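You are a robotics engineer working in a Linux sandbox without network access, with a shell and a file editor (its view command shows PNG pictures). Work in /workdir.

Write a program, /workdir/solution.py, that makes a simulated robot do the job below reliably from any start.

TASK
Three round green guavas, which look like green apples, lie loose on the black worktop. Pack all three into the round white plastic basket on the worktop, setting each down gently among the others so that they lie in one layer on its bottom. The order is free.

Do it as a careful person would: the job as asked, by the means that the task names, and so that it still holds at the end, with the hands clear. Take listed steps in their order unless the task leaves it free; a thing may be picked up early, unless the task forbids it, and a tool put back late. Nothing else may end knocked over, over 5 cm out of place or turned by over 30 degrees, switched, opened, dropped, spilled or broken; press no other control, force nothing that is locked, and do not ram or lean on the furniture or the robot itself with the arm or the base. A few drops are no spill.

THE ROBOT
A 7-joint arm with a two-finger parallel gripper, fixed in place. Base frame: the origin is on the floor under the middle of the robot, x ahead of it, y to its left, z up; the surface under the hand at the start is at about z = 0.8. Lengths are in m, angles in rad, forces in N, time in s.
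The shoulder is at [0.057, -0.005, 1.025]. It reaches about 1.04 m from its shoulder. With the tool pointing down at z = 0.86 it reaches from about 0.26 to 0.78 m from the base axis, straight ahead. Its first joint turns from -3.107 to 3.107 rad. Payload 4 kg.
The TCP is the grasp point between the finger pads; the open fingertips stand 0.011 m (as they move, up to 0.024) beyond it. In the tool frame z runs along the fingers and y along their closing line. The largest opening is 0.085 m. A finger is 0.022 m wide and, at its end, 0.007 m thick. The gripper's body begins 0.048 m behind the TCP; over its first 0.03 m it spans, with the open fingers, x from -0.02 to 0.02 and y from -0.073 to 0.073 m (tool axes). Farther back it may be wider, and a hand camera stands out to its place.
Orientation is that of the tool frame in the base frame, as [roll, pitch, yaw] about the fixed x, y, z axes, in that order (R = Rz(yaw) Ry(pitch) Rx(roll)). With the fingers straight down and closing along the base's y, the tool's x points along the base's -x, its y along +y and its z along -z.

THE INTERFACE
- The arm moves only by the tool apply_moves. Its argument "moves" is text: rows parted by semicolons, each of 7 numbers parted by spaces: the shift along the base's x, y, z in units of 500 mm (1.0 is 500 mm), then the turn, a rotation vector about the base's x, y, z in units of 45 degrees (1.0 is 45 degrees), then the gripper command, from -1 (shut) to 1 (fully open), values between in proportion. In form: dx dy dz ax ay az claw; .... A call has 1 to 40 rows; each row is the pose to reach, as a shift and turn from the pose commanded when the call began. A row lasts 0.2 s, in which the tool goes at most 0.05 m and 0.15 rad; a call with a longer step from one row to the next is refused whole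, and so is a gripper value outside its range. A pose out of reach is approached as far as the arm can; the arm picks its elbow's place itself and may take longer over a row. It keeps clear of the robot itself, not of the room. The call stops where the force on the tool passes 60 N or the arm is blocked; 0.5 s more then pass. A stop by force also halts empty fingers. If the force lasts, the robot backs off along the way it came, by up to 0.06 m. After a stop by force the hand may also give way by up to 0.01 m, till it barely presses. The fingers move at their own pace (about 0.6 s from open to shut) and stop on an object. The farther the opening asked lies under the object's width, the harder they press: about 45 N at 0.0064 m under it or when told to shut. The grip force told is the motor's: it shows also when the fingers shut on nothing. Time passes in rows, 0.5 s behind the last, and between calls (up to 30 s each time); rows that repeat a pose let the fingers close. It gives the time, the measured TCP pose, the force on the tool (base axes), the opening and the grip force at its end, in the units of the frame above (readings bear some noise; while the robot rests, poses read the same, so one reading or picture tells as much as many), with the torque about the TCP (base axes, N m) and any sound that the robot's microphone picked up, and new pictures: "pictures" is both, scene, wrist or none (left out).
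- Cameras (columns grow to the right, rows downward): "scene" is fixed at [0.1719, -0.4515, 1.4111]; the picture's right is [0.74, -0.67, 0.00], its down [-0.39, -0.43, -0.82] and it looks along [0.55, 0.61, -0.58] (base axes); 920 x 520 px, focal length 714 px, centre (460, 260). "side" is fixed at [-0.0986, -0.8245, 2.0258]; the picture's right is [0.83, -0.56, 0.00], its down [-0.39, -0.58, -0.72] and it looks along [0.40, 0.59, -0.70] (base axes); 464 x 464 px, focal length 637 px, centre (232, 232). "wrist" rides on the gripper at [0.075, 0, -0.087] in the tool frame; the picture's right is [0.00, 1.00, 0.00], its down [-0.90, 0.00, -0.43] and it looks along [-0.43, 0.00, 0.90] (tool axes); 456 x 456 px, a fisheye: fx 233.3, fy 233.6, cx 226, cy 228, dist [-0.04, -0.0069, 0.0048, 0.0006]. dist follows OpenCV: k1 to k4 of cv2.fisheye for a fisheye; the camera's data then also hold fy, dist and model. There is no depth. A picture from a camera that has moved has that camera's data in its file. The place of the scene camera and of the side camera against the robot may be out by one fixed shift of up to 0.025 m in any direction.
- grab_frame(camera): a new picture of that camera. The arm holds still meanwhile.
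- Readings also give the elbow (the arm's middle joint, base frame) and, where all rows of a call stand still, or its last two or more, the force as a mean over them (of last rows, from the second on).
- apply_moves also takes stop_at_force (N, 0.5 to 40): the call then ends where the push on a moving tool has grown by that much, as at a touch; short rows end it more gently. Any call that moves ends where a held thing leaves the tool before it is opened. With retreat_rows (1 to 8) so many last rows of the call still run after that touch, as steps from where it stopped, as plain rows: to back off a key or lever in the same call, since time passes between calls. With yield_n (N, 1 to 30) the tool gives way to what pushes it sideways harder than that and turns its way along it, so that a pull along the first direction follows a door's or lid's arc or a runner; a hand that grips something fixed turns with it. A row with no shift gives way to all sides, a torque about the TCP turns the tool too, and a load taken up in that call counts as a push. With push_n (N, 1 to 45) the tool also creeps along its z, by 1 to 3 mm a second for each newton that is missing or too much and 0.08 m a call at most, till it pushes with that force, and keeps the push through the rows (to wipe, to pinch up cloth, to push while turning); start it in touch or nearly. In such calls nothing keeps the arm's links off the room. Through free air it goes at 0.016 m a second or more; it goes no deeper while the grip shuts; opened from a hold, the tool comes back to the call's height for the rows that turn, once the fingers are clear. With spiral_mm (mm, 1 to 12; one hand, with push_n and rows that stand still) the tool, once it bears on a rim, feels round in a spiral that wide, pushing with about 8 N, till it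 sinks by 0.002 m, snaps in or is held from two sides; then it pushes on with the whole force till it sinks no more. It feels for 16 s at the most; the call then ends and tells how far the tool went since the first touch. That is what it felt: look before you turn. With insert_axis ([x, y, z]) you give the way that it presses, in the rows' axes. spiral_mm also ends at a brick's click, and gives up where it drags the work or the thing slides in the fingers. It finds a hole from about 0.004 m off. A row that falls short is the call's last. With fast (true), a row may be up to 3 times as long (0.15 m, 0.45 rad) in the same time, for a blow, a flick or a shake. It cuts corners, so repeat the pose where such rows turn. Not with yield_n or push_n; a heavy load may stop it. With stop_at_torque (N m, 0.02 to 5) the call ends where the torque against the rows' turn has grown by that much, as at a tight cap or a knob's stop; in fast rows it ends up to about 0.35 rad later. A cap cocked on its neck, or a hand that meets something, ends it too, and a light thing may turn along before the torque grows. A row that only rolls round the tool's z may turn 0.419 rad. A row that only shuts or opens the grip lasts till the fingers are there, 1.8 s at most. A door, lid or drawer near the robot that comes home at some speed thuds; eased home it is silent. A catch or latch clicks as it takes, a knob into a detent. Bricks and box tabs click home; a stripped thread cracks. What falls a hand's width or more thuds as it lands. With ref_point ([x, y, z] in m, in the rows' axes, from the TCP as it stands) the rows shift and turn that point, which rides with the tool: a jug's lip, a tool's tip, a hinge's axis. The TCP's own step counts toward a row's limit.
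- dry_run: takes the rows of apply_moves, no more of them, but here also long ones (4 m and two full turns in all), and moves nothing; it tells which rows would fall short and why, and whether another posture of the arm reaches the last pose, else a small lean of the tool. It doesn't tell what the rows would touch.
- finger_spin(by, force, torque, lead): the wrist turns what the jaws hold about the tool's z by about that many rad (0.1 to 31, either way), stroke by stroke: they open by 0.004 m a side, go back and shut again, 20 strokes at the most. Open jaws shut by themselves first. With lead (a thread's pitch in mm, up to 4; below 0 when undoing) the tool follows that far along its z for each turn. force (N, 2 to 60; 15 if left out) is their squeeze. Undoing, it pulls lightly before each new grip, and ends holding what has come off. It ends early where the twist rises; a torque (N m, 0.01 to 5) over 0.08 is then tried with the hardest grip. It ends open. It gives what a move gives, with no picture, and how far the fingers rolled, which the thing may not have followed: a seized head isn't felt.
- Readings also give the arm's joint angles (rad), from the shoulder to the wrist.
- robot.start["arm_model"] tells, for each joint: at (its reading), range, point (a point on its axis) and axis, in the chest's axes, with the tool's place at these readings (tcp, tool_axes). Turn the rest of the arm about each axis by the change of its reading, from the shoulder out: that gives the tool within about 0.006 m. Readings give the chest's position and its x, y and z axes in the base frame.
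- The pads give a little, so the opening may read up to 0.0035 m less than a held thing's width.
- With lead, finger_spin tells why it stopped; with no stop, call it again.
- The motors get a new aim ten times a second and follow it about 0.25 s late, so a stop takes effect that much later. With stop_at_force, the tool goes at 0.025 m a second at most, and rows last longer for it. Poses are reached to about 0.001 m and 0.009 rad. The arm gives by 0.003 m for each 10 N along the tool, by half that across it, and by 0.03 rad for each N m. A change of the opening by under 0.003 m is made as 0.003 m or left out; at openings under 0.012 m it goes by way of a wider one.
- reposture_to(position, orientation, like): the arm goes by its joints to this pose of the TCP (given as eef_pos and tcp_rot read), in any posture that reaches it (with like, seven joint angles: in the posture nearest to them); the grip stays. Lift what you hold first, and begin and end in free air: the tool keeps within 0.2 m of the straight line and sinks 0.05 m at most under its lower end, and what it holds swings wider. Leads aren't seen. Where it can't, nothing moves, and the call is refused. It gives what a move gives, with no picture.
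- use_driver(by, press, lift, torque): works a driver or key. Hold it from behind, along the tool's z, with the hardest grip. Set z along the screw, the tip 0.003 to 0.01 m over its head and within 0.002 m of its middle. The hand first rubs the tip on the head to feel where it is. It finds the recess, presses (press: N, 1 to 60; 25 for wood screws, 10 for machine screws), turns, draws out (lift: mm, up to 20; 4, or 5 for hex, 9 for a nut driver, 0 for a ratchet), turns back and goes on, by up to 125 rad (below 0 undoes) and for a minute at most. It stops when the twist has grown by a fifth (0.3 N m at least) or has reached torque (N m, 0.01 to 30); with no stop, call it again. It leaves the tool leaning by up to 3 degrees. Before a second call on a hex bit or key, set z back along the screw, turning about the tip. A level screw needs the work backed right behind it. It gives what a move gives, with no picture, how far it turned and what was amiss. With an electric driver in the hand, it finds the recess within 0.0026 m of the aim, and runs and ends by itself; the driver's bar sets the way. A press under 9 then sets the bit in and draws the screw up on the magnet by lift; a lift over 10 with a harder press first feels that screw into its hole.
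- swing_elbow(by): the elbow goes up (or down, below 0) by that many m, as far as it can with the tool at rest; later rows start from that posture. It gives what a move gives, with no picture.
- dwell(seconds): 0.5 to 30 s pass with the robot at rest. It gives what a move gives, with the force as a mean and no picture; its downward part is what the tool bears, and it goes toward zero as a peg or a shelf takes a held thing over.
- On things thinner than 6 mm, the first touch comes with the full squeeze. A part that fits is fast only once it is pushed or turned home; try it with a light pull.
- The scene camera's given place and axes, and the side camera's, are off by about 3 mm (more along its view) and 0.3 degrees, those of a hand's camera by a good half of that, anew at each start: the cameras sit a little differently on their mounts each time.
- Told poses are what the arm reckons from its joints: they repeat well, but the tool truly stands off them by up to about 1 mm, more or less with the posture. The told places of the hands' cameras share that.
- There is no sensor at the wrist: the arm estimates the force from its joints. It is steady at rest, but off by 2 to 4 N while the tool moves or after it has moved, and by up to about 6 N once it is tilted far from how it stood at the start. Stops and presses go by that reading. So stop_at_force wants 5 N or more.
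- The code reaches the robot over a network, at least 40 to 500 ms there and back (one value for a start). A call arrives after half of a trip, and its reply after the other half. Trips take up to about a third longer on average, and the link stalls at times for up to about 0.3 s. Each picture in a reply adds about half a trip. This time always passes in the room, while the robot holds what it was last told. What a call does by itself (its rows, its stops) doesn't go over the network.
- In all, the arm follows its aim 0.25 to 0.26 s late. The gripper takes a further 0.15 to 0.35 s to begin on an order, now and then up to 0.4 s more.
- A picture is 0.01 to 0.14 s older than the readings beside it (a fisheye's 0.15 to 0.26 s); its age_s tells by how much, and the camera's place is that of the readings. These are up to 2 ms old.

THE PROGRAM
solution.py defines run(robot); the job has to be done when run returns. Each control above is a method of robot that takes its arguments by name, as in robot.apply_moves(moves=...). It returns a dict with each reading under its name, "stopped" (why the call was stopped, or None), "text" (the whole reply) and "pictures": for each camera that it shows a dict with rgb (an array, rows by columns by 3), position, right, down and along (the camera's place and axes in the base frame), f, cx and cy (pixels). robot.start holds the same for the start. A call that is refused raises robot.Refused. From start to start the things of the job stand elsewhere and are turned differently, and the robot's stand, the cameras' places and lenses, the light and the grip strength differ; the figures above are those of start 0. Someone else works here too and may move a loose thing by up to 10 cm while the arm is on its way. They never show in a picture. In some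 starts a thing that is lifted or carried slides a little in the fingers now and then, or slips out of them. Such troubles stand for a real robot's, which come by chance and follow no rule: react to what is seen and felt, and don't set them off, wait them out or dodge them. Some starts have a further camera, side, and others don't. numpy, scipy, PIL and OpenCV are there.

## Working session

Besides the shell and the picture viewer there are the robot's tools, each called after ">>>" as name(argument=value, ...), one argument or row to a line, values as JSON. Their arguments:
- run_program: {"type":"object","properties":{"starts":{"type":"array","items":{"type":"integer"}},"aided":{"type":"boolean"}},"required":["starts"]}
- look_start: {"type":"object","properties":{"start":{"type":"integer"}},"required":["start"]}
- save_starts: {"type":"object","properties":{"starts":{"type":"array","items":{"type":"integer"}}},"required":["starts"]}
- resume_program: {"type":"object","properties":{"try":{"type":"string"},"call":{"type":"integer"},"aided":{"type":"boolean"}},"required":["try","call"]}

Start 0 reads:
time: 0.0
eef_pos: [0.5432, 0.0121, 1.0133]
tcp_rot: [3.141, 0.0, -3.141]
wrist_force: [0.0, 0.0, 0.0]
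torque: [0.0, 0.0, 0.0]
width: 0.0853
grasp_force: 0.0
joint angles: [-0.492, 0.597, -0.906, 1.372, 0.466, 1.393, 2.733]
elbow: [0.261, -0.1168, 1.3749]
chest position: [0.0, -0.0001, 1.0248]
chest axes: [[1.0, 0.0002, 0.0], [-0.0002, 1.0, 0.0], [0.0, 0.0, 1.0]]
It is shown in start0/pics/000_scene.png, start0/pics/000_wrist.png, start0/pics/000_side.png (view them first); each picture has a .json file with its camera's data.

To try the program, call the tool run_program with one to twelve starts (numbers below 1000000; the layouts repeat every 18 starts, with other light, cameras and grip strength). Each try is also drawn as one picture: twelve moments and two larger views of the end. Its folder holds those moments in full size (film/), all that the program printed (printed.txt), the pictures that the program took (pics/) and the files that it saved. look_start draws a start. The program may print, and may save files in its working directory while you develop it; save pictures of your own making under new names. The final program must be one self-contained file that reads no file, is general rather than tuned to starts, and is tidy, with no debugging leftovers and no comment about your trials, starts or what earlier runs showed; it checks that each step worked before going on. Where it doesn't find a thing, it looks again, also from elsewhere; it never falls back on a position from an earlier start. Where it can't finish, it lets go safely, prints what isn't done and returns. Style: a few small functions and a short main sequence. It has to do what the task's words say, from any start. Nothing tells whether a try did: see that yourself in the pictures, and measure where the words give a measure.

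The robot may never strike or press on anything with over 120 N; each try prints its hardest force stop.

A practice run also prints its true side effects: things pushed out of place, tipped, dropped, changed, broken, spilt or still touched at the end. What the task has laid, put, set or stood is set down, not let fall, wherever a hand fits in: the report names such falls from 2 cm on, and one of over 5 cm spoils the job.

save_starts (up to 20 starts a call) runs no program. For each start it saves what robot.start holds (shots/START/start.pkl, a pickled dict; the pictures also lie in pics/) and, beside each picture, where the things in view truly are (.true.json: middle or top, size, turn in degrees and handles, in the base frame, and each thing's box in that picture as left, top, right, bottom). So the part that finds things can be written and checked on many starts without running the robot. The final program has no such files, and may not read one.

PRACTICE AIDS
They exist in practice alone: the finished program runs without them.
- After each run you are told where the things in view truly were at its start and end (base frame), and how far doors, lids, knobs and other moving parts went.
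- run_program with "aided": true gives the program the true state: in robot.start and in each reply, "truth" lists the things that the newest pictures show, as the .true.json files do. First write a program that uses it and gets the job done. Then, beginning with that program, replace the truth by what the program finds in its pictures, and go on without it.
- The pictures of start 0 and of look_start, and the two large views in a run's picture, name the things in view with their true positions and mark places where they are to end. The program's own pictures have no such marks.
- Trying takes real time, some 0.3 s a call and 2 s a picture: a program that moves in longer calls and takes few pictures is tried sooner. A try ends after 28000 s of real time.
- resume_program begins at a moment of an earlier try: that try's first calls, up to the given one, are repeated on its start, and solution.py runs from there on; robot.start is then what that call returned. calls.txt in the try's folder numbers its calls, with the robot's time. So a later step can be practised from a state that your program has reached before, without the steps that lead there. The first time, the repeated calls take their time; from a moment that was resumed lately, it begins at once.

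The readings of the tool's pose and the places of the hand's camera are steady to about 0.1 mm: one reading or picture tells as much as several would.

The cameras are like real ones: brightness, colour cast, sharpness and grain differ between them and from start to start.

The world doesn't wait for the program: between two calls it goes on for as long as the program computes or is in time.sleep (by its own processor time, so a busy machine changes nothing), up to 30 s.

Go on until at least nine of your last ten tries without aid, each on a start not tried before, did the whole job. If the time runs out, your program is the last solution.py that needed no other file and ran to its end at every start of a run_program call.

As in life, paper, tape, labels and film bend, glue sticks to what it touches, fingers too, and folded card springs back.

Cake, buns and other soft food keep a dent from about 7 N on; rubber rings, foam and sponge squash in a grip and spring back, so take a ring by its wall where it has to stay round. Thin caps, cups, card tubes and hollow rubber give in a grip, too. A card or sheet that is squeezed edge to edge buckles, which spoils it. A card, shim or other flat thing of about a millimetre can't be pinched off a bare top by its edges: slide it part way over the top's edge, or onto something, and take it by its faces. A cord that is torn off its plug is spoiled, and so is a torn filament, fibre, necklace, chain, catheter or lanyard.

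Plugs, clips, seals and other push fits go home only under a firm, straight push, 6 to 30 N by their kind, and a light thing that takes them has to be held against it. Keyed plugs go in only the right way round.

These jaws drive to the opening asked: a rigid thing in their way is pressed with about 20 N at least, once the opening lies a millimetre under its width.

```bash
cd /workdir; ls -laR . | head -50; for f in start0/pics/*.json; do echo $f; cat $f; echo; done; nproc; python3 -c "import cv2,scipy,numpy;print(cv2.__version__,scipy.__version__,numpy.__version__)"
```

```text
.:
total 16
drwxr-xr-x  4 agent agent 4096 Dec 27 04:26 .
drwxr-xr-x 22 root  root  4096 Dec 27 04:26 ..
drwxr-xr-x  2 agent agent 4096 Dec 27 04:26 pics
drwxr-xr-x  3 agent agent 4096 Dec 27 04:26 start0

./pics:
total 8
drwxr-xr-x 2 agent agent 4096 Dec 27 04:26 .
drwxr-xr-x 4 agent agent 4096 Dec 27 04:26 ..

./start0:
total 12
drwxr-xr-x 3 agent agent 4096 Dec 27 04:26 .
drwxr-xr-x 4 agent agent 4096 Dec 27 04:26 ..
drwxr-xr-x 2 agent agent 4096 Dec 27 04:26 pics

./start0/pics:
total 1280
drwxr-xr-x 2 agent agent   4096 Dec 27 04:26 .
drwxr-xr-x 3 agent agent   4096 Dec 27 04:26 ..
-rw-r--r-- 1 agent agent    199 Jan  1  1970 000_scene.json
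-rw-r--r-- 1 agent agent 603664 Jan  1  1970 000_scene.png
-rw-r--r-- 1 agent agent    199 Jan  1  1970 000_side.json
-rw-r--r-- 1 agent agent 372034 Jan  1  1970 000_side.png
-rw-r--r-- 1 agent agent    269 Jan  1  1970 000_wrist.json
-rw-r--r-- 1 agent agent 308605 Jan  1  1970 000_wrist.png
start0/pics/000_scene.json
{"position": [0.1719, -0.4515, 1.4111], "right": [0.7429, -0.6694, 0.0], "down": [-0.3868, -0.4293, -0.8162], "along": [0.5463, 0.6064, -0.5778], "f": 714.3, "cx": 460.0, "cy": 260.0, "age_s": 0.119}
start0/pics/000_side.json
{"position": [-0.0986, -0.8245, 2.0258], "right": [0.8297, -0.5582, 0.0], "down": [-0.3896, -0.5791, -0.7161], "along": [0.3997, 0.5942, -0.698], "f": 637.4, "cx": 232.0, "cy": 232.0, "age_s": 0.101}
start0/pics/000_wrist.json
{"position": [0.4689, 0.0116, 1.1005], "right": [-0.0011, 1.0, 0.0006], "down": [0.9029, 0.0007, 0.4298], "along": [0.4298, 0.001, -0.9029], "f": 233.3, "cx": 226.0, "cy": 228.0, "fy": 233.6, "dist": [-0.04, -0.0069, 0.0048, 0.0006], "model": "fisheye", "age_s": 0.206}
2
4.12.0 1.16.1 2.3.5
```

View /workdir/start0/pics/000_scene.png

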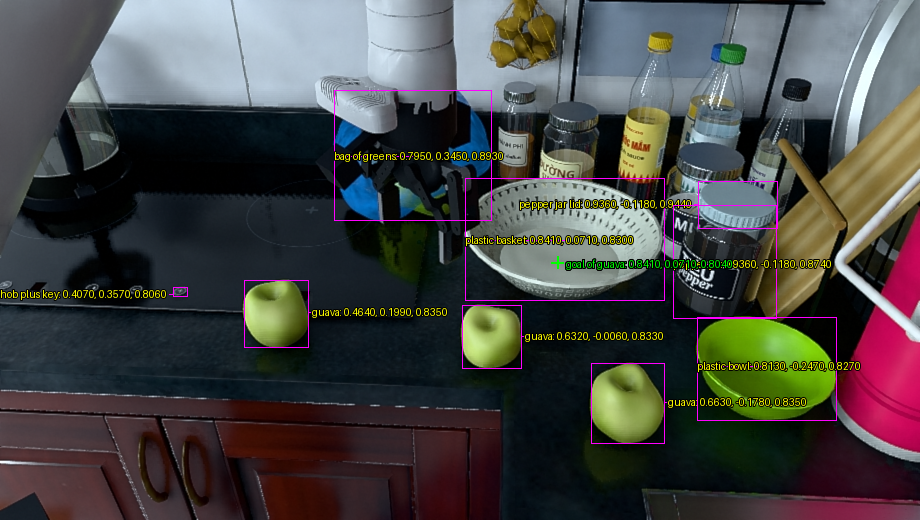

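View /workdir/start0/pics/000_wrist.png

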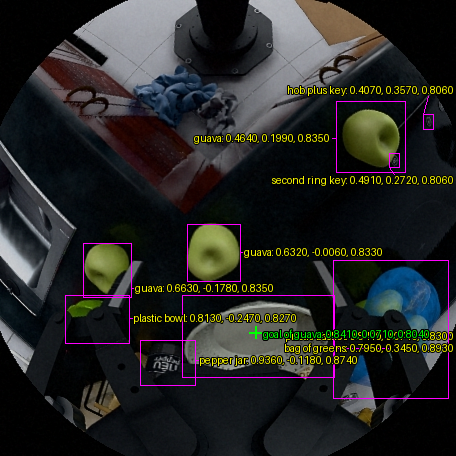

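View /workdir/start0/pics/000_side.png

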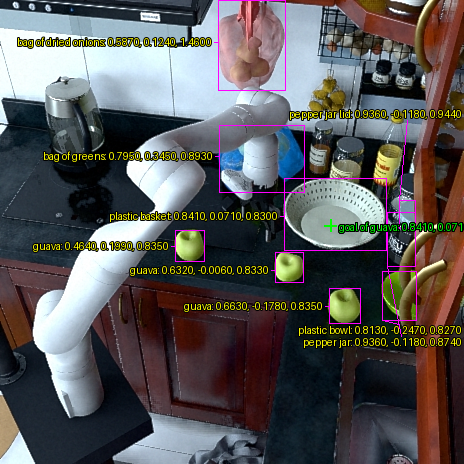

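>>> save_starts(
  starts=[0,1,2,3,4,5,6,7,8,9,10,11,12,13,14,15,16,17],
)

```text
shots/0: start.pkl, pics/000_scene.true.json, pics/000_wrist.true.json, pics/000_side.true.json
shots/1: start.pkl, pics/000_scene.true.json, pics/000_wrist.true.json, pics/000_side.true.json
shots/2: start.pkl, pics/000_scene.true.json, pics/000_wrist.true.json, pics/000_side.true.json
shots/3: start.pkl, pics/000_scene.true.json, pics/000_wrist.true.json, pics/000_side.true.json
shots/4: start.pkl, pics/000_scene.true.json, pics/000_wrist.true.json, pics/000_side.true.json
shots/5: start.pkl, pics/000_scene.true.json, pics/000_wrist.true.json, pics/000_side.true.json
shots/6: start.pkl, pics/000_scene.true.json, pics/000_wrist.true.json, pics/000_side.true.json
shots/7: start.pkl, pics/000_scene.true.json, pics/000_wrist.true.json, pics/000_side.true.json
shots/8: start.pkl, pics/000_scene.true.json, pics/000_wrist.true.json, pics/000_side.true.json
shots/9: start.pkl, pics/000_scene.true.json, pics/000_wrist.true.json, pics/000_side.true.json
shots/10: start.pkl, pics/000_scene.true.json, pics/000_wrist.true.json, pics/000_side.true.json
shots/11: start.pkl, pics/000_scene.true.json, pics/000_wrist.true.json, pics/000_side.true.json
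shots/12: start.pkl, pics/000_scene.true.json, pics/000_wrist.true.json, pics/000_side.true.json
shots/13: start.pkl, pics/000_scene.true.json, pics/000_wrist.true.json, pics/000_side.true.json
shots/14: start.pkl, pics/000_scene.true.json, pics/000_wrist.true.json, pics/000_side.true.json
shots/15: start.pkl, pics/000_scene.true.json, pics/000_wrist.true.json, pics/000_side.true.json
shots/16: start.pkl, pics/000_scene.true.json, pics/000_wrist.true.json, pics/000_side.true.json
shots/17: start.pkl, pics/000_scene.true.json, pics/000_wrist.true.json, pics/000_side.true.json
```

```bash
cd /workdir; ls shots/0 shots/0/pics; cat shots/0/pics/000_scene.true.json; echo; cat shots/0/pics/000_side.true.json; python3 -c "
import pickle
d=pickle.load(open('shots/0/start.pkl','rb'))
for k,v in d.items():
    if k=='pictures':
        for c,p in v.items(): print(c,{a:(b if a!='rgb' else b.shape) for a,b in p.items()})
    else: print(k,repr(v))
"
```

```text
shots/0:
pics
start.pkl

shots/0/pics:
000_scene.json
000_scene.png
000_scene.true.json
000_side.json
000_side.png
000_side.true.json
000_wrist.json
000_wrist.png
000_wrist.true.json
{"time_s": 0.0, "things": [{"name": "guava", "centre": [0.663, -0.178, 0.835], "size": [0.078, 0.076, 0.074], "yaw": -71.0, "tilt": 5, "foot_top_z": [0.794, 0.877], "box": [591, 363, 664, 443]}, {"name": "guava basket", "top": [0.841, 0.071, 0.804], "size": [0.133, 0.133], "yaw": -135.0}, {"name": "guava", "centre": [0.632, -0.006, 0.833], "size": [0.074, 0.072, 0.07], "yaw": -124.0, "tilt": 19, "foot_top_z": [0.782, 0.883], "box": [462, 305, 521, 368]}, {"name": "guava", "centre": [0.464, 0.199, 0.835], "size": [0.078, 0.076, 0.074], "yaw": -84.0, "tilt": 5, "foot_top_z": [0.794, 0.877], "box": [244, 280, 308, 347]}, {"name": "second ring key",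 "centre": [0.491, 0.272, 0.806], "handles": [[0.491, 0.272, 0.807]], "moves": "slides", "axis": [0.0, 0.0, -1.0], "now": -0.0, "shut_open": [0.0, 0.002]}, {"name": "plastic basket", "centre": [0.841, 0.071, 0.83], "size": [0.264, 0.251, 0.06], "yaw": -135.0, "tilt": 0, "foot_top_z": [0.8, 0.86], "box": [465, 178, 664, 300]}, {"name": "bag of dried onions", "centre": [0.587, 0.124, 1.46], "size": [0.156, 0.136, 0.291], "yaw": -135.0, "tilt": 2, "foot_top_z": [1.313, 1.608]}, {"name": "pepper jar lid", "centre": [0.936, -0.118, 0.944], "size": [0.089, 0.088, 0.015], "yaw": -100.0, "tilt": 0, "foot_top_z": [0.936, 0.951], "box": [698, 181, 777, 228]}, {"name": "plastic bowl", "centre": [0.813, -0.247, 0.827], "size": [0.144, 0.137, 0.054], "yaw": -135.0, "tilt": 0, "foot_top_z": [0.8, 0.854], "box": [697, 317, 836, 420]}, {"name": "hob plus key", "centre": [0.407, 0.357, 0.806], "handles": [[0.407, 0.357, 0.807]], "moves": "slides", "axis": [0.0, 0.0, -1.0], "now": -0.0, "shut_open": [0.0, 0.002], "box": [173, 287, 187, 296]}, {"name": "bag of greens", "centre": [0.795, 0.345, 0.893], "corners": [[0.806, 0.21, 0.925], [0.909, 0.381, 0.871], [0.753, 0.475, 0.884], [0.67, 0.307, 0.855]], "top_z": 0.995, "box": [334, 90, 491, 220]}, {"name": "pepper jar", "centre": [0.936, -0.118, 0.874], "size": [0.104, 0.104, 0.148], "yaw": -100.0, "tilt": 0, "foot_top_z": [0.8, 0.948], "box": [673, 205, 776, 318]}]}
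{"time_s": 0.0, "things": [{"name": "guava", "centre": [0.663, -0.178, 0.835], "size": [0.078, 0.076, 0.074], "yaw": -71.0, "tilt": 5, "foot_top_z": [0.794, 0.877], "box": [329, 288, 360, 323]}, {"name": "guava basket", "top": [0.841, 0.071, 0.804], "size": [0.133, 0.133], "yaw": -135.0}, {"name": "guava", "centre": [0.632, -0.006, 0.833], "size": [0.074, 0.072, 0.07], "yaw": -124.0, "tilt": 19, "foot_top_z": [0.782, 0.883], "box": [275, 252, 303, 282]}, {"name": "guava", "centre": [0.464, 0.199, 0.835], "size": [0.078, 0.076, 0.074], "yaw": -84.0, "tilt": 5, "foot_top_z": [0.794, 0.877], "box": [175, 230, 204, 261]}, {"name": "second ring key", "centre": [0.491, 0.272, 0.806], "handles": [[0.491, 0.272, 0.807]], "moves": "slides", "axis": [0.0, 0.0, -1.0], "now": -0.0, "shut_open": [0.0, 0.002]}, {"name": "plastic basket", "centre": [0.841, 0.071, 0.83], "size": [0.264, 0.251, 0.06], "yaw": -135.0, "tilt": 0, "foot_top_z": [0.8, 0.86], "box": [284, 178, 386, 250]}, {"name": "bag of dried onions", "centre": [0.587, 0.124, 1.46], "size": [0.156, 0.136, 0.291], "yaw": -135.0, "tilt": 2, "foot_top_z": [1.313, 1.608], "box": [218, 0, 285, 90]}, {"name": "pepper jar lid", "centre": [0.936, -0.118, 0.944], "size": [0.089, 0.088, 0.015], "yaw": -100.0, "tilt": 0, "foot_top_z": [0.936, 0.951], "box": [399, 200, 415, 228]}, {"name": "plastic bowl", "centre": [0.813, -0.247, 0.827], "size": [0.144, 0.137, 0.054], "yaw": -135.0, "tilt": 0, "foot_top_z": [0.8, 0.854], "box": [382, 271, 416, 320]}, {"name": "hob plus key", "centre": [0.407, 0.357, 0.806], "handles": [[0.407, 0.357, 0.807]], "moves": "slides", "axis": [0.0, 0.0, -1.0], "now": -0.0, "shut_open": [0.0, 0.002]}, {"name": "bag of greens", "centre": [0.795, 0.345, 0.893], "corners": [[0.806, 0.21, 0.925], [0.909, 0.381, 0.871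], [0.753, 0.475, 0.884], [0.67, 0.307, 0.855]], "top_z": 0.995, "box": [219, 125, 304, 192]}, {"name": "pepper jar", "centre": [0.936, -0.118, 0.874], "size": [0.104, 0.104, 0.148], "yaw": -100.0, "tilt": 0, "foot_top_z": [0.8, 0.948], "box": [387, 212, 415, 266]}]}stopped None
text 'time: 0.0\neef_pos: [0.5432, 0.0121, 1.0133]\ntcp_rot: [3.141, 0.0, -3.141]\nwrist_force: [0.0, 0.0, 0.0]\ntorque: [0.0, 0.0, 0.0]\nwidth: 0.0853\ngrasp_force: 0.0\njoint angles: [-0.492, 0.597, -0.906, 1.372, 0.466, 1.393, 2.733]\nelbow: [0.261, -0.1168, 1.3749]\nchest position: [0.0, -0.0001, 1.0248]\nchest axes: [[1.0, 0.0002, 0.0], [-0.0002, 1.0, 0.0], [0.0, 0.0, 1.0]]'
time 0.0
eef_pos [0.5432, 0.0121, 1.0133]
tcp_rot [3.141, 0.0, -3.141]
wrist_force [0.0, 0.0, 0.0]
torque [0.0, 0.0, 0.0]
width 0.0853
grasp_force 0.0
joint angles [-0.492, 0.597, -0.906, 1.372, 0.466, 1.393, 2.733]
elbow [0.261, -0.1168, 1.3749]
chest position [0.0, -0.0001, 1.0248]
chest axes [[1.0, 0.0002, 0.0], [-0.0002, 1.0, 0.0], [0.0, 0.0, 1.0]]
scene {'position': array([ 0.1719, -0.4515,  1.4111]), 'right': array([ 0.7429, -0.6694,  0.    ]), 'down': array([-0.3868, -0.4293, -0.8162]), 'along': array([ 0.5463,  0.6064, -0.5778]), 'f': 714.3, 'cx': 460.0, 'cy': 260.0, 'age_s': 0.119, 'rgb': (520, 920, 3)}
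wrist {'position': array([0.4689, 0.0116, 1.1005]), 'right': array([-1.1e-03,  1.0e+00,  6.0e-04]), 'down': array([9.029e-01, 7.000e-04, 4.298e-01]), 'along': array([ 0.4298,  0.001 , -0.9029]), 'f': 233.3, 'cx': 226.0, 'cy': 228.0, 'fy': 233.6, 'dist': array([-0.04  , -0.0069,  0.0048,  0.0006]), 'model': 'fisheye', 'age_s': 0.206, 'rgb': (456, 456, 3)}
side {'position': array([-0.0986, -0.8245,  2.0258]), 'right': array([ 0.8297, -0.5582,  0.    ]), 'down': array([-0.3896, -0.5791, -0.7161]), 'along': array([ 0.3997,  0.5942, -0.698 ]), 'f': 637.4, 'cx': 232.0, 'cy': 232.0, 'age_s': 0.101, 'rgb': (464, 464, 3)}
arm_model {'at': [-0.49271, 0.5976, -0.90635, 1.37183, 0.46635, 1.39277, 2.73319], 'range': [[-3.05433, 3.05433], [-2.19911, 2.19911], [-3.05433, 3.05433], [0.03491, 2.53073], [-3.05433, 3.05433], [-2.04204, 2.04204], [-3.05433, 3.05433]], 'point': [[0.06, 0.0, -0.1284], [0.0575, -0.0047, 0.0], [0.1587, -0.0664, 0.1739], [0.2612, -0.1169, 0.3506], [0.4477, -0.03, 0.3166], [0.5433, 0.0115, 0.2979], [0.5433, 0.0118, 0.1305]], 'axis': [[0.0, 0.0, 1.0], [0.4731, 0.881, 0.0], [-0.4958, 0.2662, -0.8267], [-0.2816, 0.8512, 0.443], [-0.9033, -0.3908, 0.1767], [-0.397, 0.9178, 0.0006], [-0.0002, -0.0007, 1.0]], 'slides': [False, False, False, False, False, False, False], 'tcp': [0.5433, 0.0119, -0.0116], 'tool_axes': [[-1.0, 0.0002, -0.0002], [0.0002, 1.0, 0.0007], [0.0002, 0.0007, -1.0]]}
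```

```bash
cd /workdir; cat > mont.py <<'E'
import pickle,cv2,numpy as np,sys
def load(s): return pickle.load(open(f'shots/{s}/start.pkl','rb'))
def mont(ims,cols,name):
    h=max(i.shape[0] for i in ims); w=max(i.shape[1] for i in ims)
    rows=(len(ims)+cols-1)//cols
    M=np.zeros((rows*h,cols*w,3),np.uint8)
    for k,i in enumerate(ims):
        M[k//cols*h:k//cols*h+i.shape[0],k%cols*w:k%cols*w+i.shape[1]]=i
    cv2.imwrite(name,M[...,::-1])
if __name__=='__main__':
    for cam,cols,sc in(('scene',3,.66),('wrist',5,.85),('side',5,.85)):
        ims=[]
        for s in range(18):
            d=load(s)
            if cam in d['pictures']:
                im=cv2.resize(d['pictures'][cam]['rgb'],None,fx=sc,fy=sc,interpolation=cv2.INTER_AREA)
                cv2.putText(im,str(s),(5,20),0,.7,(255,255,0),2)
                ims.append(im)
        if cam=='scene':
            mont(ims[:9],cols,'m_scene_a.png');mont(ims[9:],cols,'m_scene_b.png')
        else: mont(ims,cols,f'm_{cam}.png')
E
python3 mont.py
```

```text
(no output)
```

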